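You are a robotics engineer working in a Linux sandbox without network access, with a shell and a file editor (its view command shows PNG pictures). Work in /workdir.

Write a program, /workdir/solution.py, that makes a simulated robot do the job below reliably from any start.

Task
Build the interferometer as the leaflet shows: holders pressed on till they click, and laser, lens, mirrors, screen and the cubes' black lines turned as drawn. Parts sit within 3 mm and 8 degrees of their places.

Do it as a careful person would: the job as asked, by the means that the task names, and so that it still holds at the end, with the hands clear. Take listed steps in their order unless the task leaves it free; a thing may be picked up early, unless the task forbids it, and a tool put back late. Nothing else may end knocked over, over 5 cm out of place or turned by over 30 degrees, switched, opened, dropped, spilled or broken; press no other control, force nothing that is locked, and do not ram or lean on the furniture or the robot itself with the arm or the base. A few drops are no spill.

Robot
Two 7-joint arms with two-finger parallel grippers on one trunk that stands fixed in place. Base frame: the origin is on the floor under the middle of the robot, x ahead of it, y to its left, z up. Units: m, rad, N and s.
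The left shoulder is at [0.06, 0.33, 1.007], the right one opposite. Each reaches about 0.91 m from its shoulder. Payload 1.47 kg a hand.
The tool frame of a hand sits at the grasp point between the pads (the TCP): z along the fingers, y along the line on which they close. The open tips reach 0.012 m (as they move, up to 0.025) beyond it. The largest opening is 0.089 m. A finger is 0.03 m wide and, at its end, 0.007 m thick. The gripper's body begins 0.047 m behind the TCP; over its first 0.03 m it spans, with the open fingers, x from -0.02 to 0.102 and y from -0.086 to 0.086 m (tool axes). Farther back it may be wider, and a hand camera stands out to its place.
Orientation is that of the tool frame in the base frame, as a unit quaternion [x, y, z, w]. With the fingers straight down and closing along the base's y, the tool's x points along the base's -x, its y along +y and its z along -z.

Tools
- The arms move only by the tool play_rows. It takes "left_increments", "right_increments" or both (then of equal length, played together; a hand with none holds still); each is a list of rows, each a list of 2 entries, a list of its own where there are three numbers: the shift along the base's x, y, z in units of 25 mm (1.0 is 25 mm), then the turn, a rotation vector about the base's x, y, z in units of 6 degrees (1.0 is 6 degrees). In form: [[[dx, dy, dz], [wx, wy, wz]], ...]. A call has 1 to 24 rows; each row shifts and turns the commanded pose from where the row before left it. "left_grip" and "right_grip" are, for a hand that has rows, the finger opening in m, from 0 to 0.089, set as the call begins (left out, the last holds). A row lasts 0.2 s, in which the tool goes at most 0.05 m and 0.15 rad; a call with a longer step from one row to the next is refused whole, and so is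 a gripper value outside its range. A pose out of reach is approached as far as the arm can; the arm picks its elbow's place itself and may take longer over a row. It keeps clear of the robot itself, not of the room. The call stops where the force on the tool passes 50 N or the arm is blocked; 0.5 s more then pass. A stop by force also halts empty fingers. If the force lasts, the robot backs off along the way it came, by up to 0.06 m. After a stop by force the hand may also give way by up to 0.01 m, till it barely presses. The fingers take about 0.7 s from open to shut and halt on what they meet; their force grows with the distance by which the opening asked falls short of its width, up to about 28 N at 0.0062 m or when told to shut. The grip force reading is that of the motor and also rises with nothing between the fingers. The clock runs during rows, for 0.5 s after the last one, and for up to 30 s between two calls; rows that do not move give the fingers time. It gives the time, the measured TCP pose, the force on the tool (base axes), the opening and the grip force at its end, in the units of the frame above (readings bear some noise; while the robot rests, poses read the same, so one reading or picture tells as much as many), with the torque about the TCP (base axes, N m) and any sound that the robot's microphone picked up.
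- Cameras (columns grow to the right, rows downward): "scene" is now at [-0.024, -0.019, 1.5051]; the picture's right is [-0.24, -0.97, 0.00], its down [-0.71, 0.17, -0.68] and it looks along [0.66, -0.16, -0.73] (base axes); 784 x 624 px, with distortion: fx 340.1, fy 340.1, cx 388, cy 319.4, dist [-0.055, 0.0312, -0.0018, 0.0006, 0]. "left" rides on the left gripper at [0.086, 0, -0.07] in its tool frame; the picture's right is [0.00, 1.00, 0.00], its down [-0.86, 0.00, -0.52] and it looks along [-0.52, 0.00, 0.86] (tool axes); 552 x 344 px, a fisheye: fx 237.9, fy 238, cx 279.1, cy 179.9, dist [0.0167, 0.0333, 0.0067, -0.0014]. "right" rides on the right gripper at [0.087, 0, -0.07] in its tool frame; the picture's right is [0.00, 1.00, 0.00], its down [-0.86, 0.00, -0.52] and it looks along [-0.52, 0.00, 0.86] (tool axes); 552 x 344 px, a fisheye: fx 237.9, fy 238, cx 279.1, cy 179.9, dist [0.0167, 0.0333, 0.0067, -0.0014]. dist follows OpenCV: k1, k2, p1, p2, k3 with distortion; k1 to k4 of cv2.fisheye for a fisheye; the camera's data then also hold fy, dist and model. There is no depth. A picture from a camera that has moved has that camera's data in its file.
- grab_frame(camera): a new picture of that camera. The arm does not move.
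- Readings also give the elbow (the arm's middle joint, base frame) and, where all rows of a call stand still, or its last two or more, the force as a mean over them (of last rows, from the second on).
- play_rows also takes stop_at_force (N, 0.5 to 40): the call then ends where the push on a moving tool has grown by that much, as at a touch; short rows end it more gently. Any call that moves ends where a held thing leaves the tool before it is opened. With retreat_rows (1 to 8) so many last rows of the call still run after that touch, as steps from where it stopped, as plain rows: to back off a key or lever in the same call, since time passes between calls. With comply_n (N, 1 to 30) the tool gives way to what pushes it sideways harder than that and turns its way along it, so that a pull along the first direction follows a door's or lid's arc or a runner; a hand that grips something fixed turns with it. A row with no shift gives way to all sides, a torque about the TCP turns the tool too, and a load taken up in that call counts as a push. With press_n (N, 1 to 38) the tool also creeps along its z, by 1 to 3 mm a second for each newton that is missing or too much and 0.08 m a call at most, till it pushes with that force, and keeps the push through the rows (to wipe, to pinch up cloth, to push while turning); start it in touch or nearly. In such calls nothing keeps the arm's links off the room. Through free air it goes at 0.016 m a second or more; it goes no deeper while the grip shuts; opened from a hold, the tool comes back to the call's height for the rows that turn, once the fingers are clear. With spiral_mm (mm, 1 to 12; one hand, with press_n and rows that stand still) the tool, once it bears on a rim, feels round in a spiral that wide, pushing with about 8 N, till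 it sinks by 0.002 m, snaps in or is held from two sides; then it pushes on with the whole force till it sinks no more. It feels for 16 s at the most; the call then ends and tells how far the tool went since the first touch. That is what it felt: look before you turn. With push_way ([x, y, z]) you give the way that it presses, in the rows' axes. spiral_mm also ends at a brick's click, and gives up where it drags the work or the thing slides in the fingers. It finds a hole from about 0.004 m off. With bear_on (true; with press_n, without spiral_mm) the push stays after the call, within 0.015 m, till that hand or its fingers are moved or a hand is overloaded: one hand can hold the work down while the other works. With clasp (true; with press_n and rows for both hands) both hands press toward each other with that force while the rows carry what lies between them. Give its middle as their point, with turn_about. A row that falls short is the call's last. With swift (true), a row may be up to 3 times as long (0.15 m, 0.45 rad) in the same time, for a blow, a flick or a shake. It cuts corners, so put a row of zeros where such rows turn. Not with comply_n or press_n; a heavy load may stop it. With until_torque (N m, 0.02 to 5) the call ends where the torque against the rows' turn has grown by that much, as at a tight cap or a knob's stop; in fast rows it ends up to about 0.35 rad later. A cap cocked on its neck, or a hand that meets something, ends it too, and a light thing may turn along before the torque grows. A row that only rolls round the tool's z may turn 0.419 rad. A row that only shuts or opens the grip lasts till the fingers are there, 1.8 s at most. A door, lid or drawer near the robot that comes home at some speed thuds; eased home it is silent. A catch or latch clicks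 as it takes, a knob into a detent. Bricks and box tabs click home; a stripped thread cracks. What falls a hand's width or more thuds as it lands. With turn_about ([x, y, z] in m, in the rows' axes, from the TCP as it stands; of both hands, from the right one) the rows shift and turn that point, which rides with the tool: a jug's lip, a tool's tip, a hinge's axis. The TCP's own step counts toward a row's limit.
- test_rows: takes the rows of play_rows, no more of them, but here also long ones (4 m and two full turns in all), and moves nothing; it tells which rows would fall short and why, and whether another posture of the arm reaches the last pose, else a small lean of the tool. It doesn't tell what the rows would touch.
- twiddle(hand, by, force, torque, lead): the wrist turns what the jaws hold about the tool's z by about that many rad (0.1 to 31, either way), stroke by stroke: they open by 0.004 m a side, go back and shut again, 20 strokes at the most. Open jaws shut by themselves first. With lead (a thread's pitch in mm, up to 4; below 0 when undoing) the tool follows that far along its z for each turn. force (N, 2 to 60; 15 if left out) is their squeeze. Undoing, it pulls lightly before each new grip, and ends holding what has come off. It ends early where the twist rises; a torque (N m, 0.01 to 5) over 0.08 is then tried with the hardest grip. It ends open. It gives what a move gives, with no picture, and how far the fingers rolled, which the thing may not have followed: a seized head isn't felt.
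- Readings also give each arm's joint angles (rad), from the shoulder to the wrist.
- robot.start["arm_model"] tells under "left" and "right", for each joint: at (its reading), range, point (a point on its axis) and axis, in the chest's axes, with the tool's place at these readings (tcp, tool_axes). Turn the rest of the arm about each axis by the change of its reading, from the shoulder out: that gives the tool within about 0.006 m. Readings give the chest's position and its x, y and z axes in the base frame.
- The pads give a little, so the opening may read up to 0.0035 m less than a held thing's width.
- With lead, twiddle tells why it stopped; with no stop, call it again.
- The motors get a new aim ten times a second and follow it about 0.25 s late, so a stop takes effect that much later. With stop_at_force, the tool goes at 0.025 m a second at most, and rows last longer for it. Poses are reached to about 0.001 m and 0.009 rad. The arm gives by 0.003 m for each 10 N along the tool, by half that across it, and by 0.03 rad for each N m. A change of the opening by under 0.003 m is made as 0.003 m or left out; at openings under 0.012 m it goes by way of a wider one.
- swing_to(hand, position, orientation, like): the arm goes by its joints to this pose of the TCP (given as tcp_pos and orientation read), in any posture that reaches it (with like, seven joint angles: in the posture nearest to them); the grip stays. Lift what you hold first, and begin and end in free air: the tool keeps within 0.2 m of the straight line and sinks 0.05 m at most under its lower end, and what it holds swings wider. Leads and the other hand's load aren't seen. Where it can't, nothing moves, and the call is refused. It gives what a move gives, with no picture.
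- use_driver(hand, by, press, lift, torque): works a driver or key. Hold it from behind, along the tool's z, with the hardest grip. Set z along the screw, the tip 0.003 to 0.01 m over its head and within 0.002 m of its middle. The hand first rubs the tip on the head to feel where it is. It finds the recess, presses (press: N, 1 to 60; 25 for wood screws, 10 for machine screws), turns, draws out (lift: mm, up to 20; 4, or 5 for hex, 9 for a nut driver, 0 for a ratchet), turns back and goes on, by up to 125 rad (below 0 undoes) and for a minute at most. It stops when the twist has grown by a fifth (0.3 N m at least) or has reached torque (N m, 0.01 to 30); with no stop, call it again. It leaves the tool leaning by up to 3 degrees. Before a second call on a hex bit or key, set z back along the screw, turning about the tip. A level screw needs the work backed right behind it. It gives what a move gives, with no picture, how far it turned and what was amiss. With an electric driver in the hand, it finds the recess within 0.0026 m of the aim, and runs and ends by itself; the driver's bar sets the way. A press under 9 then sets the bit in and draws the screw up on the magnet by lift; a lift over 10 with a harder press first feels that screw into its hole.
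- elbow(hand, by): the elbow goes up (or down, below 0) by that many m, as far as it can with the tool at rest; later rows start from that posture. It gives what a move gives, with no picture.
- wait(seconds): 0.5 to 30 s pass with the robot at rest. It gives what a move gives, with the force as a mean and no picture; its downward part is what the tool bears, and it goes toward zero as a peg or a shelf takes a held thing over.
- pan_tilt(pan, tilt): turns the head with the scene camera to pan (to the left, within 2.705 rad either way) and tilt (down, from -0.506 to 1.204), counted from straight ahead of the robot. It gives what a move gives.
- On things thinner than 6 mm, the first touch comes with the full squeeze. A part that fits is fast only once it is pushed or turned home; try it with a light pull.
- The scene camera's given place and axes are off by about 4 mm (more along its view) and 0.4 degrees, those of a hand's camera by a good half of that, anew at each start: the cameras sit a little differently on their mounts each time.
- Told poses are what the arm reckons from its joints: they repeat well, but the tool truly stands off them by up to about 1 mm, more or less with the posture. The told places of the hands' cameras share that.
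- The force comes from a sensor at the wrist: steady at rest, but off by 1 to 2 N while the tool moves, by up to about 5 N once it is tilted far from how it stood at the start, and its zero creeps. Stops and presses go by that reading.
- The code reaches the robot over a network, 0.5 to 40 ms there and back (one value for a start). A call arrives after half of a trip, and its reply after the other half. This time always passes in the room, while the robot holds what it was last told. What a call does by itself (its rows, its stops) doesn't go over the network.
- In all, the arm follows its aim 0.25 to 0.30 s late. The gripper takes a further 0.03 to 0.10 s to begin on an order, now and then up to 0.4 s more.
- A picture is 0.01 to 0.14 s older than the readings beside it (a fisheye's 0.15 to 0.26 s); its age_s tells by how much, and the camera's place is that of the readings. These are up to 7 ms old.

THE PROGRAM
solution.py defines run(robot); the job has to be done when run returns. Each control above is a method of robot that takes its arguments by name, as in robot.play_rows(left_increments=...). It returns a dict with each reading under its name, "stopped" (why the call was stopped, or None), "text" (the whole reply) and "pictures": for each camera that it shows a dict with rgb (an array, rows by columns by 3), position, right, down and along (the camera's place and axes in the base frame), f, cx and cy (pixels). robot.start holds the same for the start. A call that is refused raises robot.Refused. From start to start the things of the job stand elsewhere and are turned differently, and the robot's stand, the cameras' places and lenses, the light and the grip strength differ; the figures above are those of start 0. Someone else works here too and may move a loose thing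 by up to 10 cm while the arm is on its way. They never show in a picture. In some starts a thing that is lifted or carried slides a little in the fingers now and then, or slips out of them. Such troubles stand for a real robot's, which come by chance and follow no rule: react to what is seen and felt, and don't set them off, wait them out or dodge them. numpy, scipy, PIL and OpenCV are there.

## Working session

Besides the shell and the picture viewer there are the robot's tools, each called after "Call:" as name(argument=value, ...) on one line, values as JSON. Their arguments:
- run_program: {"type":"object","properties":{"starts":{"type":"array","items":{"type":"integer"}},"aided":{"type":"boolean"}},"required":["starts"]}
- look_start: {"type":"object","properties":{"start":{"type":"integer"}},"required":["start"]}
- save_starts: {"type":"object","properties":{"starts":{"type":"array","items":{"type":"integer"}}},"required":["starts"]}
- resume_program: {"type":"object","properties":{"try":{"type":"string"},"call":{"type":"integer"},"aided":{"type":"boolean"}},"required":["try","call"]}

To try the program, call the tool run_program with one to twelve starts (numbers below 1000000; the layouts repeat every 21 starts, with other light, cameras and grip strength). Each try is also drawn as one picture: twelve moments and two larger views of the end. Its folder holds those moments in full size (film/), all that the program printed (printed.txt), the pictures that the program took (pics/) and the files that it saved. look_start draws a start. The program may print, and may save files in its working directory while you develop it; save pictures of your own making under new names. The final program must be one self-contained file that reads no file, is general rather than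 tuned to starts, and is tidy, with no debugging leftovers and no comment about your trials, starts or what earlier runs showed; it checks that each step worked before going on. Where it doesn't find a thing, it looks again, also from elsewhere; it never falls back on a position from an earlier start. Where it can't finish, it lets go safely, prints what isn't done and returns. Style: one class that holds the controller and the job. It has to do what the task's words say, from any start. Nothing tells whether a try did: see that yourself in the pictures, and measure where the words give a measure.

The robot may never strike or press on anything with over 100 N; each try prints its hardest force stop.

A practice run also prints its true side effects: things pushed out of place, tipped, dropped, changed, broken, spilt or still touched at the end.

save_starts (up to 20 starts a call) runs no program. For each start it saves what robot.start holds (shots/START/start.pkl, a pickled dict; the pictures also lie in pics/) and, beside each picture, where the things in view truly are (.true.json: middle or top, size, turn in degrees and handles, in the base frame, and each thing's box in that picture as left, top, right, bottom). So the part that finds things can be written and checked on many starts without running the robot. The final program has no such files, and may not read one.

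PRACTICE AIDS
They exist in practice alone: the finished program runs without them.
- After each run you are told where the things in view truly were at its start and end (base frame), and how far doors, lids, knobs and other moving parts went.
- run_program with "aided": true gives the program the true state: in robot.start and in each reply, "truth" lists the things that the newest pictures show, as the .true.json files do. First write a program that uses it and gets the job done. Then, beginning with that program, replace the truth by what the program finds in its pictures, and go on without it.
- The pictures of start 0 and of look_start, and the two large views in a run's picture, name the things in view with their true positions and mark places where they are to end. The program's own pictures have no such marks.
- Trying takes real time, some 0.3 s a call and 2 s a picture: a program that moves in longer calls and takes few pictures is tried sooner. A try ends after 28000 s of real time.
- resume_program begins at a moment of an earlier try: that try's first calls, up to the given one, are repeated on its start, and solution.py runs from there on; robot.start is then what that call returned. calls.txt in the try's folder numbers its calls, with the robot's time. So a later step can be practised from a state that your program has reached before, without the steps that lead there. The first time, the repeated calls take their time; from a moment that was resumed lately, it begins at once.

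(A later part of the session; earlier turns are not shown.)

```bash
cd /workdir && ls && cat mk.sh && wc -l dev/*.py && cat dev/p1.py
```

```text
base.py
cal0.py
cal5.npy
crop.py
dev
dims.py
leaf.py
mk.sh
mont.py
pics
runs
sharp.py
sheet.py
shots
solution.py
start0
survey.py
v
vis0.py
cd /workdir; cat dev/p1.py dev/p2.py dev/p2b.py dev/p3.py > dev/core.py
if [ "$1" = dev ]; then cat dev/core.py dev/tail.py > solution.py; fi
if [ "$1" = final ]; then cp dev/core.py solution.py; fi
    26 dev/brief.py
    28 dev/colours.py
  1196 dev/core.py
   574 dev/p1.py
    99 dev/p2.py
    61 dev/p2b.py
   462 dev/p3.py
    28 dev/rp.py
    21 dev/t1.py
    20 dev/t10.py
    14 dev/t11.py
    20 dev/t12.py
    10 dev/t13.py
     7 dev/t14.py
    15 dev/t15.py
     7 dev/t16.py
    13 dev/t17.py
    30 dev/t2.py
    16 dev/t3.py
    18 dev/t4.py
    23 dev/t5.py
     7 dev/t6.py
    24 dev/t7.py
    25 dev/t8.py
    16 dev/t9.py
    65 dev/tail.py
  2825 total
"""Builds the Mach-Zehnder interferometer of the leaflet with the right arm and its hand camera.

Poses are 4 x 4 matrices in the base frame. A part's own frame has its origin in the middle of
its foot, z up and x along its longer side. The board's frame lies in the middle of its top,
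with x along the long side toward the screen's end and y toward the label.
"""
from types import SimpleNamespace as Record

import cv2
import numpy as np
from scipy.ndimage import maximum_filter
from scipy.optimize import least_squares
from scipy.spatial.transform import Rotation

MM = 1e-3
DEG = np.pi / 180
X, Y, Z = np.eye(3)


# ---------------------------------------------------------------- poses

def pose_of(place=(0, 0, 0), turn=(0, 0, 0)):
    """The pose at a place, turned by a rotation vector."""
    pose = np.eye(4)
    pose[:3, :3] = cv2.Rodrigues(np.array(turn, float))[0]
    pose[:3, 3] = place
    return pose


def upright(place, yaw):
    return pose_of(place, yaw * Z)


def shifted(pose, by):
    return pose_of(by) @ pose


def inverse(pose):
    return np.linalg.inv(pose)


def put(pose, points):
    return points @ pose[:3, :3].T + pose[:3, 3]


def turn_of(pose):
    return Rotation.from_matrix(pose[:3, :3]).as_rotvec()


def yaw_of(pose):
    return np.arctan2(pose[1, 0] - pose[0, 1], pose[0, 0] + pose[1, 1])


def heading_of(hand):
    return np.arctan2(hand[0, 1], -hand[1, 1])


def wrap(angle, period=2 * np.pi):
    return (angle + period / 2) % period - period / 2


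def norm(vectors):
    return np.linalg.norm(vectors, axis=-1)


def unit(vectors):
    return vectors / (norm(vectors)[..., None] + 1e-12)


def lattice(xs, ys=None):
    """The points of a level grid, as rows."""
    return np.array([(x, y, 0.0) for x in xs for y in (xs if ys is None else ys)])


def is_near(one, other):
    change = inverse(one) @ other
    return norm(change[:3, 3]) < 4 * MM and norm(turn_of(change)) < 6 * DEG


def hand_pose(place, heading, lean=0.0):
    """Fingers down, the camera's side toward `heading`, the tips swung that way by `lean`."""
    return upright(place, heading) @ pose_of(turn=-lean * Y) @ np.diag([1.0, -1, -1, 1])


# ---------------------------------------------------------------- shapes, in mm

# Lower and upper bounds of log(red / green), log(blue / green) and log(brightness),
# each counted from the table's own colour.
COLOURS = {
    'bench': ((-0.08, -0.12, -1), (0.08, 0.12, 0.5)),
    'black': ((-0.05, -0.30, -9), (0.60, 0.30, -0.45)),
    'dark': ((0.16, -0.25, -9), (0.55, 0.25, -0.25)),
    'metal': ((0.20, -0.30, -1.3), (0.55, 0.15, 9)),
    'white': ((0.22, -0.20, -0.5), (0.45, 0.22, 9)),
    'glass': ((0.07, -0.08, -1.3), (0.28, 0.20, 9)),
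    'blue': ((-9, 0.33, -9), (0.25, 9, 9)),
    'green': ((-9, -9, -9), (-0.12, -0.2, 9)),
    'red': ((0.75, -0.36, -9), (9, 0.2, 9)),
    'orange': ((0.60, -1.2, -9), (1.4, -0.30, 9)),
    'brass': ((0.40, -9, -9), (0.90, -0.40, 9)),
}
BENCH_COLOUR, WHITE = np.ravel(COLOURS['bench']), np.ravel(COLOURS['white'])
FACETS = 20


def prism(colour, outline, low, high, axis=2):
    """A convex solid: its bounding planes, points on its edges and spots on its faces.

    An edge point holds place, run, the normals of both faces and whether these only stand
    for one round face. A spot holds place, normal, area and the bounds of its colour.
    """
    def point(flat, level):
        return np.roll([*flat, level], axis + 1)

    def run(a, b, one, other, soft=False):
        count = int(np.clip(norm(b - a) / 3, 1, 8))
        piece = (b - a) / count * MM
        return [[*(a * MM + (i + 0.5) * piece), *piece, *one, *other, soft] for i in range(count)]

    corners = np.array(outline, float)
    sides = np.roll(corners, -1, 0) - corners
    normals = [point(n, 0) for n in unit(sides[:, ::-1] * [1, -1])]
    up, middle, is_round = point((0, 0), 1), corners.mean(0), len(corners) > 4
    planes, edges, spots = [[*up, high * MM], [*-up, -low * MM]], [], []
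    for i, (a, side, normal) in enumerate(zip(corners, sides, normals)):
        planes.append([*normal, normal @ point(a, 0) * MM])
        edges += run(point(a, low), point(a, high), normal, normals[i - 1], is_round)
        wedge = norm(side) * (normal @ point(a - middle, 0)) / 2
        for level, out, inward in ((low, -up, 0.3), (high, up, 0.7)):
            edges += run(point(a, level), point(a + side, level), normal, out)
            for along in (0.5,) if is_round else (0.25, 0.75):
                rim, share = a + along * side, 1 if is_round else 0.5
                spots.append([*point(rim, low + inward * (high - low)) * MM, *normal,
                              share * norm(side) * (high - low) / 2])
                spots.append([*point(middle + 0.65 * (rim - middle), level) * MM, *out,
                              share * wedge])
    bounds = np.tile(np.ravel(COLOURS[colour]), (len(spots), 1))
    return Record(planes=np.resize(planes, (FACETS + 2, 4)), edges=np.array(edges),
                  spots=np.c_[spots, bounds])


def box(colour, x, y, z):
    return prism(colour, [(x[0], y[0]), (x[1], y[0]), (x[1], y[1]), (x[0], y[1])], *z)


def slab(colour, length, depth, z):
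    return box(colour, (-length / 2, length / 2), (-depth / 2, depth / 2), z)


def rod(colour, radius, span, axis=2, middle=(0, 0)):
    angles = np.arange(FACETS) * 2 * np.pi / FACETS
    return prism(colour, middle + radius * np.c_[np.cos(angles), np.sin(angles)], *span, axis)


def kind(name, solids, ways, grips, contact, tips, seat=None, sink=0):
    """One kind of part.

    ways: how many turns about z look alike (0: round). grips: (heading of the hand in degrees,
    width) for each way to take it. contact: the point to have between the pads. tips: the lowest
    that the fingers may reach. seat: the height at which it bears the next part. sink: how deep
    it goes into what bears it.
    """
    edges = np.vstack([s.edges for s in solids])
    return Record(
        name=name, edges=edges, spots=np.vstack([s.spots for s in solids]),
        planes=np.array([s.planes for s in solids]), height=edges[:, 2].max(), ways=ways,
        colour=solids[0].spots[0, 7:], grips=[(h * DEG, w * MM) for h, w in grips],
        contact=np.array(contact) * MM, tips=tips * MM, seat=seat and seat * MM, sink=sink * MM)


def by_ends(width):
    return [(90, width), (270, width)]


def by_sides(width):
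    return [(0, width), (180, width)]


SHAFT = rod('metal', 6.3, (0, 48))
HOLDER = kind(
    'holder', [rod('black', 12.5, (3, 43)), rod('metal', 15.5, (0, 4.5)),
               rod('metal', 9.6, (42, 43.15)), rod('black', 6.3, (42, 43.3))],
    0, [(heading, 25) for heading in range(0, 360, 15)], (0, 0, 25), 7, seat=12, sink=7.5)
LENS = kind(
    'lens post', [rod('dark', 16.75, (-6, 6), 1, (64, 0)), SHAFT,
                  rod('glass', 11, (-6.15, 6.15), 1, (64, 0))],
    2, by_ends(33.5), (0, 0, 64), 48, sink=31)
CRADLE = kind(
    'laser cradle', [slab('dark', 58, 26, (46, 57)), SHAFT],
    2, by_ends(58) + by_sides(26), (0, 0, 51), 36, seat=50.5, sink=31)
CLIP = kind(
    'screen clip', [slab('green', 58, 13, (46, 60.5)), SHAFT],
    2, by_ends(58), (0, 0, 53), 36, seat=50.5, sink=31)
MOUNT = kind(
    'kinematic mount', [slab('dark', 40, 16, (46, 59)), box('dark', (-15, 15), (8, 15), (46, 76)),
                        rod('brass', 5.3, (18.5, 25), 1, (70, -9)),
                        rod('brass', 5.3, (18.5, 25), 1, (53, 9)), SHAFT],
    1, by_ends(40), (0, 0, 52), 36, seat=50.5, sink=31)
STAGE = kind(
    'cube table', [slab('blue', 33, 33, (46, 56)), SHAFT],
    4, by_ends(33) + by_sides(33), (0, 0, 51), 36, seat=50.5, sink=31)
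CUBE = kind(
    'beam splitter cube',
    [slab('glass', 24.6, 24.6, (0, 25)),
     prism('dark', [(-10.7, -12.3), (12.3, 10.7), (10.7, 12.3), (-12.3, -10.7)], 24, 25.15)],
    2, by_ends(25) + by_sides(25), (0, 0, 17), 8.5, sink=5.5)
LASER = kind(
    'laser', [slab('red', 50, 18, (0, 25)), rod('brass', 6, (24, 34.5), 0, (0, 13.5)),
              prism('brass', [(-8, -6), (16, 0), (-8, 6)], 24, 25.15)],
    1, by_sides(18) + by_ends(59.5), (4.75, 0, 17), 9, sink=6.5)
SCREEN = kind(
    'screen', [slab('white', 50, 5, (0, 50))], 2, by_ends(50), (0, 0, 32), 15, sink=10)
MIRROR = kind(
    'mirror slide', [slab('orange', 32, 8, (0, 36.5)), rod('metal', 12.5, (-4.15, -3), 1, (18, 0))],
    1, by_ends(32), (0, -7, 24), 12, sink=8.5)

# The leaflet: the studs on the board, and step by step what goes on which, with its turn.
STUDS = {
    'screen': (112.5, 75), 'second cube': (112.5, 0), 'far mirror': (37.5, 0),
    'near mirror': (112.5, -75), 'first cube': (37.5, -75), 'lens': (-37.5, -75),
    'laser': (-112.5, -75),
}
STEPS = [(HOLDER, stud, 0) for stud in STUDS] + [
    (LENS, 'lens', 90), (CRADLE, 'laser', 0), (CLIP, 'screen', 0),
    (STAGE, 'second cube', 0), (STAGE, 'first cube', 0),
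    (MOUNT, 'far mirror', 45), (MOUNT, 'near mirror', -135),
    (CUBE, 'second cube', 0), (CUBE, 'first cube', 0), (LASER, 'laser', 0), (SCREEN, 'screen', 0),
    (MIRROR, 'far mirror', 45), (MIRROR, 'near mirror', -135),
]
KINDS = [STAGE, CLIP, LASER, MIRROR, CUBE, CRADLE, MOUNT, HOLDER, LENS, SCREEN]
RACKED = [LENS, CRADLE, CLIP, STAGE, MOUNT, SCREEN, MIRROR]
RACK_FLOOR = 5 * MM

BOARD_SIZE = np.array([300, 229]) * MM
BOARD_THICKNESS = 17.3 * MM
BENCH_HEIGHT = 0.74
BEAMS = [('laser', 'near mirror'), ('near mirror', 'screen'), ('first cube', 'far mirror'),
         ('far mirror', 'second cube')]
BEAM_POINTS = np.array([(*point, 0) for start, end in BEAMS
                        for point in np.linspace(STUDS[start], STUDS[end], 25)]) * MM
GRID = lattice(np.arange(-162.5, 163, 25) * MM, np.arange(-125, 126, 25) * MM)
DOTS = GRID[(np.abs(GRID[:, :2]) < BOARD_SIZE / 2).all(1)]
NO_DOTS = GRID[(np.abs(GRID[:, :2]) > BOARD_SIZE / 2).any(1)]


# ---------------------------------------------------------------- the hand

CAMERA = np.array([87, 0, -70]) * MM
BODY_BOXES = np.array([[(-22, -56, -77), (22, 56, -47)], [(-42, -60, -170), (42, 60, -77)],
                       [(68, -18, -100), (104, 18, -60)], [(42, -9, -130), (80, 9, -85)]]) * MM


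def tip_length(opening):
    """How far the fingers reach past the TCP."""
    return np.interp(opening / MM, [20, 33, 58, 75, 89], [25, 24.5, 21, 16.5, 12]) * MM


def finger_boxes(opening):
    """The fingers, from their tips up, as boxes (lowest corner, highest corner) in the tool frame."""
    gap, tip, boxes = opening / 2 / MM, tip_length(opening) / MM, []
    for start, end, thick in ((0, 13, 10), (13, 26, 13), (26, 40, 17), (40, 50, 28), (50, 60, 39),
                              (60, 95, 50)):
        boxes.append([(-15, gap, tip - end), (15, gap + thick, tip - start)])
        boxes.append([(-15, -gap - thick, tip - end), (15, -gap, tip - start)])
    return np.array(boxes) * MM


def corners_of(bounds):
    return np.stack(np.meshgrid(*bounds.T), -1).reshape(-1, 3)


def moved_planes(pose, planes):
    normals = planes[..., :3] @ pose[:3, :3].T
    return np.dstack([normals, planes[..., 3] + normals @ pose[:3, 3]])


# ---------------------------------------------------------------- pictures

LIKE = 0.27  # the least likeness at which a part counts as seen


def make_view(picture, hand, opening, mount_error):
    """A hand camera picture, made ready for measuring."""
    told = pose_of(picture['position'])
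    told[:3, :3] = Rotation.from_matrix(
        np.c_[picture['right'], picture['down'], picture['along']]).as_matrix()
    image = cv2.GaussianBlur(picture['rgb'].astype(np.float32), (0, 0), 0.7)
    pixels = image[::2, ::2].reshape(-1, 3)
    red, green, blue = pixels.T
    bench = pixels[(green > 1.15 * red) & (green < 1.6 * red) & (blue > 0.68 * green)
                   & (blue < 1.1 * green) & (green > 30)]
    bench = np.percentile(bench if len(bench) > 200 else pixels, 60, axis=0)
    logs = np.log((image + 6) / (bench + 6)).astype(np.float32)
    soft = np.log(image + 20)
    gx, gy = (cv2.Sobel(soft, cv2.CV_32F, i, 1 - i) / 8 for i in (1, 0))
    grain = np.dstack([(gx * gx - gy * gy).sum(2), (2 * gx * gy).sum(2)])
    grain /= maximum_filter((gx * gx + gy * gy).sum(2), 3)[..., None] + 0.05 ** 2
    boxes = finger_boxes(opening)
    view = Record(
        told=told, pose=told @ mount_error, hand=hand, image=image, grain=grain,
        tint=np.dstack([logs[..., 0] - logs[..., 1], logs[..., 2] - logs[..., 1], logs.mean(2)]),
        focal=np.array([picture['f'], picture['fy']]), bend=picture['dist'],
        centre=np.array([picture['cx'], picture['cy']]),
        fingers=moved_planes(hand, np.array(
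            [np.c_[np.r_[np.eye(3), -np.eye(3)], np.r_[high, -low]] for low, high in boxes])))
    rows, columns = np.indices(image.shape[:2])
    view.open = np.float32(in_frame(view, np.dstack([columns, rows])))
    for corners in boxes:
        pixels = project(view, put(hand, corners_of(corners)))
        cv2.fillConvexPoly(view.open, cv2.convexHull(np.int32(pixels)), 0)
    return view


def project(view, points):
    local = (points - view.pose[:3, 3]) @ view.pose[:3, :3]
    radius = norm(local[..., :2]) + 1e-12
    angle = np.arctan2(radius, local[..., 2])
    angle = angle * np.polyval([*view.bend[::-1], 1], angle * angle)
    return local[..., :2] * (angle / radius)[..., None] * view.focal + view.centre


def in_frame(view, pixels):
    """Within the picture, the fisheye's circle, and above the strip that the hand covers."""
    height, width = view.image.shape[:2]
    return ((pixels > 3).all(-1) & (pixels[..., 0] < width - 4) & (pixels[..., 1] < 0.92 * height)
            & (norm(pixels - view.centre) < 0.49 * width))


def sample(image, pixels):
    flat = pixels.reshape(len(pixels), -1, 2).astype(np.float32)
    values = cv2.remap(image, flat, None, cv2.INTER_LINEAR)
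    return values.reshape(pixels.shape[:-1] + image.shape[2:])


def has_colour(tint, bounds):
    bounds, inside = np.float32(bounds), 0.5
    for i, softness in enumerate((0.08, 0.1, 0.3)):
        margin = np.minimum(tint[..., i] - bounds[..., i], bounds[..., i + 3] - tint[..., i])
        inside = np.minimum(inside, margin / softness)
    return np.maximum(inside + 0.5, 0)


def hidden(points, eye, blinds):
    """Which points are hidden from the eye by groups of convex solids, given by their planes."""
    result = np.zeros(len(points), bool)
    for planes in blinds:
        normals = planes[..., :3].transpose(1, 0, 2)
        depth = normals @ points.T
        rate = (normals @ eye)[..., None] - depth + 1e-12
        reach = (planes[..., 3].T[..., None] - 0.05 * MM - depth) / rate
        result |= (np.where(rate < 0, reach, 0).max(0) < np.where(rate > 0, reach, 1).min(0)).any(0)
    return result


def aimed(view, things, place, level=0.0):
    """The view, knowing what may hide a place: fingers, things, and all that is below a level."""
    eye = view.pose[:3, 3]
    sight = eye + np.linspace(0, 1, 20)[:, None] * (place - eye)
    blinds = [moved_planes(thing.pose, thing.kind.planes) for thing in things
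              if norm(sight - middle_of(thing)).min() < 0.065]
    return Record(**vars(view), blinds=[view.fingers, np.array([[[0, 0, 1, level]]])] + blinds)


def middle_of(thing):
    return put(thing.pose, thing.kind.height / 2 * Z)


def showing(model, pose, view):
    """The edge points and spots that an aimed view shows of a part, and their share of all."""
    eye = put(inverse(pose), view.pose[:3, 3])
    edges, spots = model.edges, model.spots.copy()
    one, other = (((eye - edges[:, :3]) * edges[:, i:i + 3]).sum(1) > 0 for i in (6, 9))
    edges = edges[np.where(edges[:, 12] > 0, one != other, one | other)]
    spots[:, 6] *= (unit(eye - spots[:, :3]) * spots[:, 3:6]).sum(1)
    rows = np.vstack([edges, spots[spots[:, 6] > 0]])
    is_edge = np.arange(len(rows)) < len(edges)
    facing, points = ~hidden(rows[:, :3], eye, [model.planes]), put(pose, rows[:, :3])
    shown = (facing & in_frame(view, project(view, points))
             & ~hidden(points, view.pose[:3, 3], view.blinds))
    return rows[shown & is_edge], rows[shown & ~is_edge], shown[facing & is_edge].mean()


def outline(view, pose, edges):
    """Edge points as pixels, the edges' normals there, and weights for their length."""
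    pixels = project(view, put(pose, edges[:, :3]))
    run = project(view, put(pose, edges[:, :3] + edges[:, 3:6])) - pixels
    return pixels, unit(run)[:, ::-1] * [-1, 1], np.minimum(norm(run) / 4, 1)


def likeness(model, pose, views, shifts=np.zeros((1, 3))):
    """How well edges and colours agree with a part at a pose, for each of some small shifts.

    It runs from 0 to nearly 1, and is 0 where too little of the part would show.
    """
    def swept(rows):
        points = put(pose, rows[:, :3])
        pixels = project(view, points)
        slopes = (project(view, points[:, None] + MM * np.eye(3)) - pixels[:, None]) / MM
        return pixels[:, None] + shifts @ slopes

    scores = []
    for view in views:
        edges, spots, share = showing(model, pose, view)
        if share < 0.25 or len(spots) < 3:
            continue
        _, normals, lengths = outline(view, pose, edges)
        (nx, ny), grain, areas = normals.T, sample(view.grain, swept(edges)), np.sqrt(spots[:, 6])
        edge = lengths * (nx * nx - ny * ny) @ grain[..., 0] + lengths * 2 * nx * ny @ grain[..., 1]
        colour = areas @ has_colour(sample(view.tint, swept(spots)), spots[:, None, 7:])
        scores.append(np.sqrt(np.maximum(edge, 0) / lengths.sum()) * colour / areas.sum())
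    return np.mean(scores, 0) if scores else np.zeros(len(shifts))


def best_match(model, poses, views, reach, axes=(X, Y)):
    """The score and pose of the best match among the poses, each shifted by up to `reach`."""
    step = norm(put(poses[0], model.contact) - views[0].pose[:3, 3]) / 170
    ticks = np.arange(-np.ceil(reach / step), np.ceil(reach / step) + 1) * step
    shifts = np.stack(np.meshgrid(ticks, ticks), -1).reshape(-1, 2) @ np.array(axes)
    scores = np.array([likeness(model, pose, views, shifts) for pose in poses])
    i, j = np.unravel_index(scores.argmax(), scores.shape)
    return scores[i, j], shifted(poses[i], shifts[j])


def find_edges(view, pixels, normals, reach):
    """The offset of the nearest clear edge along each normal, and a weight for it."""
    offsets = np.arange(-reach - 0.75, reach + 0.8, 0.25)
    values = sample(view.image, pixels[:, None] + offsets[:, None] * normals[:, None])
    slope, offsets = norm(values[:, 4:] - values[:, :-4]), offsets[3:-3]
    before, here, after = slope[:, :-2], slope[:, 1:-1], slope[:, 2:]
    peaks = (here > before) & (here >= after)
    index = (peaks * np.sqrt(here) * np.exp(-(offsets / reach) ** 2)).argmax(1)
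    at = np.arange(len(index)), index
    a, b, c = before[at], here[at], after[at]
    fine = np.clip(0.125 * (a - c) / np.minimum(a - 2 * b + c, -1e-6), -0.25, 0.25)
    return offsets[index] + fine, peaks[at] * np.minimum(b / (4 + 0.08 * values.mean((1, 2))), 1)


def fit_part(model, pose, views, spread, axes=np.eye(3), expected=None):
    """Draws a part's pose onto the edges in some views.

    spread tells by how many mm and degrees, along and about the axes (columns) through the part's
    contact point, it may differ from the expected pose.
    """
    expected = pose if expected is None else expected
    pivot = pose_of(put(expected, model.contact))
    pivot[:3, :3] = axes
    scale = np.array(spread) * np.repeat([MM, DEG], 3)

    def posed(change):
        return pivot @ pose_of(*np.split(change * scale, 2)) @ inverse(pivot) @ expected

    start = inverse(pivot) @ pose @ inverse(expected) @ pivot
    change = np.r_[start[:3, 3], turn_of(start)] / scale
    for reach in (3, 2.5, 2, 2, 1.5, 1.5):
        rows = [np.zeros((1, 8))]
        for view in views:
            edges = showing(model, posed(change), view)[0]
            if len(edges) < 12:
                continue
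            pixels, normals, lengths = outline(view, posed(change), edges)
            offsets, clarity = find_edges(view, pixels, normals, reach)
            moved = project(view, np.array([put(posed(change + nudge), edges[:, :3])
                                            for nudge in 0.01 * np.eye(6)]))
            rows.append(np.c_[((moved - pixels) * normals).sum(2).T / 0.01, offsets,
                              clarity * lengths])
        rows = np.vstack(rows)
        slopes, offsets, weights, step = rows[:, :6], rows[:, 6], rows[:, 7], np.zeros(6)
        for _ in range(4):
            trust = weights / (1 + ((offsets - slopes @ step) / (0.4 * reach)) ** 2) / 0.8 ** 2
            step = np.linalg.solve(slopes.T * trust @ slopes + np.eye(6),
                                   slopes.T @ (trust * offsets) - change)
        change = change + step
    return posed(change)


# ---------------------------------------------------------------- the board

def search_board(view, level, yaws):
    """A rough pose of the board, from its pale plate and its red beams seen from above."""
    cell, half = 4 * MM, 52
    xs, ys = np.arange(0.25, 1.15, cell), np.arange(-0.9, 0.45, cell)
    pixels = project(view, np.stack(np.broadcast_arrays(xs[:, None], ys, level), -1))
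    tint = sample(view.tint, pixels) * in_frame(view, pixels)[..., None]
    plate = has_colour(tint, WHITE)
    beams = np.clip(tint[..., 0] - 0.42, 0, 0.2) * 5 * (cv2.blur(plate, (7, 7)) > 0.4)
    seen = cv2.GaussianBlur(np.dstack([plate, beams]).astype(np.float32), (0, 0), 1)
    best = -1, None
    for yaw in yaws:
        def cells(points):
            flat = put(upright((0, 0, 0), yaw), np.c_[points, np.zeros(len(points))])
            return np.int32((flat[:, 1::-1] / cell + half) * 16)

        sketch = np.zeros((2, 2 * half + 1, 2 * half + 1), np.float32)
        corners = np.array([(-1, -1), (1, -1), (1, 1), (-1, 1)]) * BOARD_SIZE / 2
        cv2.fillConvexPoly(sketch[0], cells(corners), 1, shift=4)
        for ends in BEAMS:
            cv2.polylines(sketch[1], [cells(np.array([STUDS[e] for e in ends]) * MM)], False, 3,
                          shift=4)
        scores = cv2.matchTemplate(seen, np.dstack(sketch), cv2.TM_CCOEFF_NORMED)
        i, j = np.unravel_index(scores.argmax(), scores.shape)
        if scores[i, j] > best[0]:
            best = scores[i, j], upright((xs[i + half], ys[j + half], level), yaw)
    return best[1]


def find_dots(view, board, reach, dots=DOTS):
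    """Those dots of the board's grid that show clean, and their pixels."""
    patch = lattice(np.arange(-9, 9.1, 0.6) * MM)
    radius, grey = norm(patch), view.image.mean(2)
    ring = (radius > 4.6 * MM) & (radius < 7 * MM)
    places = dots.copy()
    for limit in (reach, 5 * MM, 4.4 * MM):
        values = sample(grey, project(view, put(board, places[:, None] + patch)))
        ground = np.median(values[:, ring], axis=1) + 1e-3
        ink = np.clip(0.9 - values / ground[:, None], 0, 1) * (radius < limit)
        places += ink @ patch / (ink.sum(1)[:, None] + 1e-6)
    pixels = project(view, put(board, places))
    clean = ((values[:, ring].std(1) < 0.065 * ground) & (ink.max(1) > 0.12) & (ground > 30)
             & in_frame(view, pixels))
    return dots[clean], pixels[clean]


def is_off_by_rows(view, board):
    """Whether the board's rim or its red beams show that a pose is off by whole rows of dots."""
    pixels = project(view, put(board, DOTS))
    bare = has_colour(sample(view.tint, pixels), BENCH_COLOUR) * sample(view.open, pixels)
    dots, pixels = find_dots(view, board, 5 * MM, NO_DOTS)
    if (bare > 0.5).sum() > 4 or (norm(project(view, put(board, dots)) - pixels) < 1).sum() > 2:
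        return True
    shifts = lattice(np.arange(-4, 5) * 25 * MM)[:, None, None]
    across = np.array([0, 1, -1])[:, None] * (X - Y) * 6 * MM
    pixels = project(view, put(board, shifts + BEAM_POINTS[:, None] + across))
    red = sample(view.tint, pixels)[..., 0]
    line = np.clip((red[..., 0] - red[..., 1:].max(2)) / 0.2, 0, 1) * (red.min(2) > 0.2)
    scores = (line * sample(view.open, pixels).min(2)).sum(1)
    return scores.max() > 1.2 * scores[len(scores) // 2] + 8


def fit_board(view, board, reaches=(7 * MM, 5 * MM)):
    """The board's pose in a view from a near guess, or None where its marks don't bear that out."""
    scale = np.array([8 * MM, 8 * MM, 3 * MM, 0.4 * DEG, 0.4 * DEG, 3 * DEG])
    for reach in reaches:
        dots, pixels = find_dots(view, board, reach)
        if len(dots) < 10:
            return None

        def misfit(change):
            trial = board @ pose_of(*np.split(change * scale, 2))
            return np.r_[(project(view, put(trial, dots)) - pixels).ravel() / 0.15, change]

        fit = least_squares(misfit, np.zeros(6), loss='soft_l1')
        board = board @ pose_of(*np.split(fit.x * scale, 2))
    close = norm(project(view, put(board, dots)) - pixels) < 0.6
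    return None if close.sum() < max(10, 0.7 * len(dots)) or is_off_by_rows(view, board) else board


def fit_mount(views, board, felt_height=None):
    """The hand camera's true offset from its told place, and the board's pose, from views of it."""
    def unpack(guess):
        return (pose_of(guess[:3] * MM, guess[3:6] * DEG),
                board @ upright(guess[6:9] * MM, guess[9] * DEG))

    def misfit(guess):
        error, level_board = unpack(guess)
        terms = [guess[:3] / 2.5, guess[3:6] / 0.25]
        if felt_height is not None:
            terms.append([(level_board[2, 3] - felt_height) / (0.3 * MM)])
        for view in views:
            gap = inverse(view.told @ error) @ level_board @ inverse(view.board) @ view.pose
            far = max(1, (view.pose[2, 3] - board[2, 3]) / 0.25) ** 2
            terms += [gap[:3, 3] / (0.5 * MM * far), turn_of(gap) / (0.1 * DEG * far)]
        return np.concatenate(terms)

    return unpack(least_squares(misfit, np.zeros(10)).x)
```

```bash
cd /workdir && cat dev/p2.py dev/p2b.py
```

```text
# ---------------------------------------------------------------- things on the table

STANDING = (6, 6, 0.5, 0.3, 0.3, 8)
WORKSPACE = np.stack(np.broadcast_arrays(
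    np.arange(0.38, 1.06, 3 * MM)[:, None], np.arange(-0.85, 0.35, 3 * MM), 0.0), -1)


def colour_map(views, bounds, level):
    """How well the views agree on a colour, over the workspace at a level."""
    points = WORKSPACE + level * Z
    total, count = np.zeros((2,) + points.shape[:-1])
    for view in views:
        pixels = project(view, points)
        clear = sample(view.open, pixels)
        total += clear * has_colour(sample(view.tint, pixels), bounds)
        count += clear
    return total / np.maximum(count, min(len(views), 2))


def large_patches(mask):
    """The places of the workspace that lie in large connected patches of a mask."""
    _, labels, stats, _ = cv2.connectedComponentsWithStats(np.uint8(mask))
    return np.float32(WORKSPACE[(labels > 0) & (stats[labels, cv2.CC_STAT_AREA] > 600)][:, :2])


def bench_outline(views, level):
    top = colour_map(views, BENCH_COLOUR, level)
    return cv2.convexHull(large_patches(cv2.blur(top, (3, 3)) > 0.5))


def leaflet_points(views, board, level):
    """Points on the leaflet, which leans back from the long white edge behind the board."""
    behind = put(inverse(board), WORKSPACE)[..., 1] > BOARD_SIZE[1] / 2 + 0.03
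    paper = large_patches(behind & (colour_map(views, WHITE, level) > 0.4))
    if not len(paper):
        return np.zeros((0, 3))
    corners = cv2.approxPolyDP(cv2.convexHull(paper), 0.008, True)[:, 0]
    sides, back = np.roll(corners, -1, 0) - corners, board[:3, 1]
    front = np.argmax(np.abs(sides @ board[:2, 0]) - 2 * (corners + sides / 2) @ back[:2])
    edge = corners[front] + np.linspace(-0.03, 1.03, 50)[:, None] * sides[front]
    rise = np.arange(0, 0.3, 0.01)[:, None, None] * (Z + 0.25 * back)
    return (np.c_[edge, np.full(len(edge), level)] + rise).reshape(-1, 3)


def colour_peaks(views, bounds, level):
    """Places on a level where a patch of a colour shows, the clearest first."""
    match = cv2.GaussianBlur(colour_map(views, bounds, level), (0, 0), 1.3)
    peaks = match > np.maximum(0.3, 0.6 * maximum_filter(match, 7))
    places, kept = WORKSPACE[peaks][np.argsort(-match[peaks])] + level * Z, []
    while len(places):
        kept.append(places[0])
        places = places[norm(places - places[0]) > 0.018]
    return kept


def spun(pose, angles):
    return [pose @ upright((0, 0, 0), angle * DEG) for angle in angles]


def locate(model, pose, views, things, reach, swing, spread=STANDING):
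    """The score and pose of the best match within `reach` and `swing` degrees of a pose."""
    rim = pose[2, 3] + model.sink if model in RACKED else 0.0
    views = [aimed(view, things, put(pose, model.contact), rim) for view in views]
    swing = min(swing, 180 / model.ways) if model.ways else 0
    score, pose = best_match(model, spun(pose, np.arange(-swing, swing + 1, 10)), views, reach)
    if score < 0.2:
        return score, pose
    pose = best_match(model, spun(pose, (-5, -2.5, 0, 2.5, 5)), views, 2 * MM)[1]
    pose = fit_part(model, pose, views, spread)
    return likeness(model, pose, views)[0], pose


def search_parts(model, views, floor, things, allowed):
    """What looks like a kind of part standing on a floor at allowed places, the best first."""
    def free(place, others):
        return allowed(place) and all(
            norm((place - other.pose[:3, 3])[:2]) > 0.028 for other in others)

    def hindrance(view):
        around = project(view, peak + 0.025 * np.array([0 * X, X, Y, -X, -Y]))
        return norm(view.pose[:3, 3] - peak) / (sample(view.open, around).mean() ** 2 + 0.01)

    found = []
    for peak in colour_peaks(views, model.colour, floor + model.contact[2]):
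        if free(peak, things):
            best = sorted(views, key=hindrance)[:3]
            score, pose = locate(model, upright((*peak[:2], floor), 0), best, things, 0.014, 180)
            found.append(Record(kind=model, pose=pose, score=score, stud=None))
    kept = []
    for part in sorted(found, key=lambda part: -part.score):
        if part.score > LIKE and free(part.pose[:3, 3], things + kept):
            kept.append(part)
    return kept


def points_of(things):
    return np.vstack([np.zeros((0, 3))] + [put(t.pose, t.kind.edges[:, :3]) for t in things])


# ---------------------------------------------------------------- the arm

UPPER_ARM, FOREARM, FOREARM_SLANT = 0.2977, 0.3512, 12.75 * DEG
WRIST_BACK, WRIST_ASIDE = 0.2468, 0.076


def posture(shoulder, hand):
    """With the elbow up: the wrist's distance from the shoulder, its bend and its roll."""
    fingers = hand[:3, 2]
    flange = hand[:3, 3] - WRIST_BACK * fingers - shoulder
    forearm = unit(flange * [1, 1, 0])
    for _ in range(4):
        aside = unit(forearm - (forearm @ fingers) * fingers)
        wrist = flange - WRIST_ASIDE * aside
        stretch, line = norm(wrist), unit(wrist)
        dip = FOREARM_SLANT + np.arccos(min(
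            (stretch ** 2 + FOREARM ** 2 - UPPER_ARM ** 2) / (2 * stretch * FOREARM), 1))
        forearm = np.cos(dip) * line + np.sin(dip) * unit(line[2] * line - Z)
    bend = np.arccos(forearm @ fingers) * np.sign(aside[:2] @ flange[:2])
    return stretch, bend, np.arctan2(aside @ hand[:3, 1], aside @ hand[:3, 0])


def strain(shoulder, hand):
    """How awkward a pose is for the arm: 0 is easy, infinite is out of the question."""
    stretch, bend, roll = posture(shoulder, hand)
    if stretch > 0.640 or bend < 10 * DEG or abs(roll) > 160 * DEG:
        return np.inf
    return (max(0, stretch - 0.620) / 0.01 + max(0, 28 - bend / DEG) / 6
            + (abs(roll) / np.pi) ** 2)


def clearance(hand, opening, points):
    """The least gap between the hand and some points, as it comes straight down to a pose."""
    points = points[(norm(points - hand[:3, 3]) < 0.2) & (points[:, 2] > hand[2, 3] - 0.045)]
    boxes = np.vstack([finger_boxes(opening), BODY_BOXES])
    local = put(inverse(hand), np.vstack([points - drop * Z for drop in (0, 0.012, 0.03)]))
    local = local[(np.abs(local[:, 1]) < 0.11) & (np.abs(local[:, 0] - 0.03) < 0.09)]
    beyond = np.abs(local[:, None] - boxes.mean(1)) - (boxes[:, 1] - boxes[:, 0]) / 2
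    return norm(np.maximum(beyond, 0)).min(initial=1.0)


def grasp(model, heading, width, lean):
    """The hand's pose in a part's frame, with the pads on its contact point."""
    hand = hand_pose(model.contact, heading, lean)
    past = (model.contact[2] - model.tips - 15 * MM * abs(np.sin(lean))) / np.cos(lean)
    return hand @ pose_of((past - tip_length(width)) * Z)


def rows_between(start, goal, stride, straight_ahead):
    """Rows from one pose to another, turning about z the way that the wrist allows."""
    spin = wrap(heading_of(goal) - straight_ahead) - wrap(heading_of(start) - straight_ahead)
    first, last = (Rotation.from_matrix(pose[:3, :3]) for pose in (start, goal))
    tilt = (Rotation.from_rotvec(-spin * Z) * last * first.inv()).as_rotvec()
    shift = goal[:3, 3] - start[:3, 3]
    count = int(np.ceil(max(norm(shift) / stride, np.hypot(spin, norm(tilt)) / 0.13, 1e-6)))
    shares = np.linspace(0, 1, count + 1)[:, None]
    path = Rotation.from_rotvec(shares * spin * Z) * Rotation.from_rotvec(shares * tilt)
    turns = (path[1:] * path[:-1].inv()).as_rotvec() / (6 * DEG)
    return [[(shift / count / 0.025).tolist(), turn.tolist()] for turn in turns]
```

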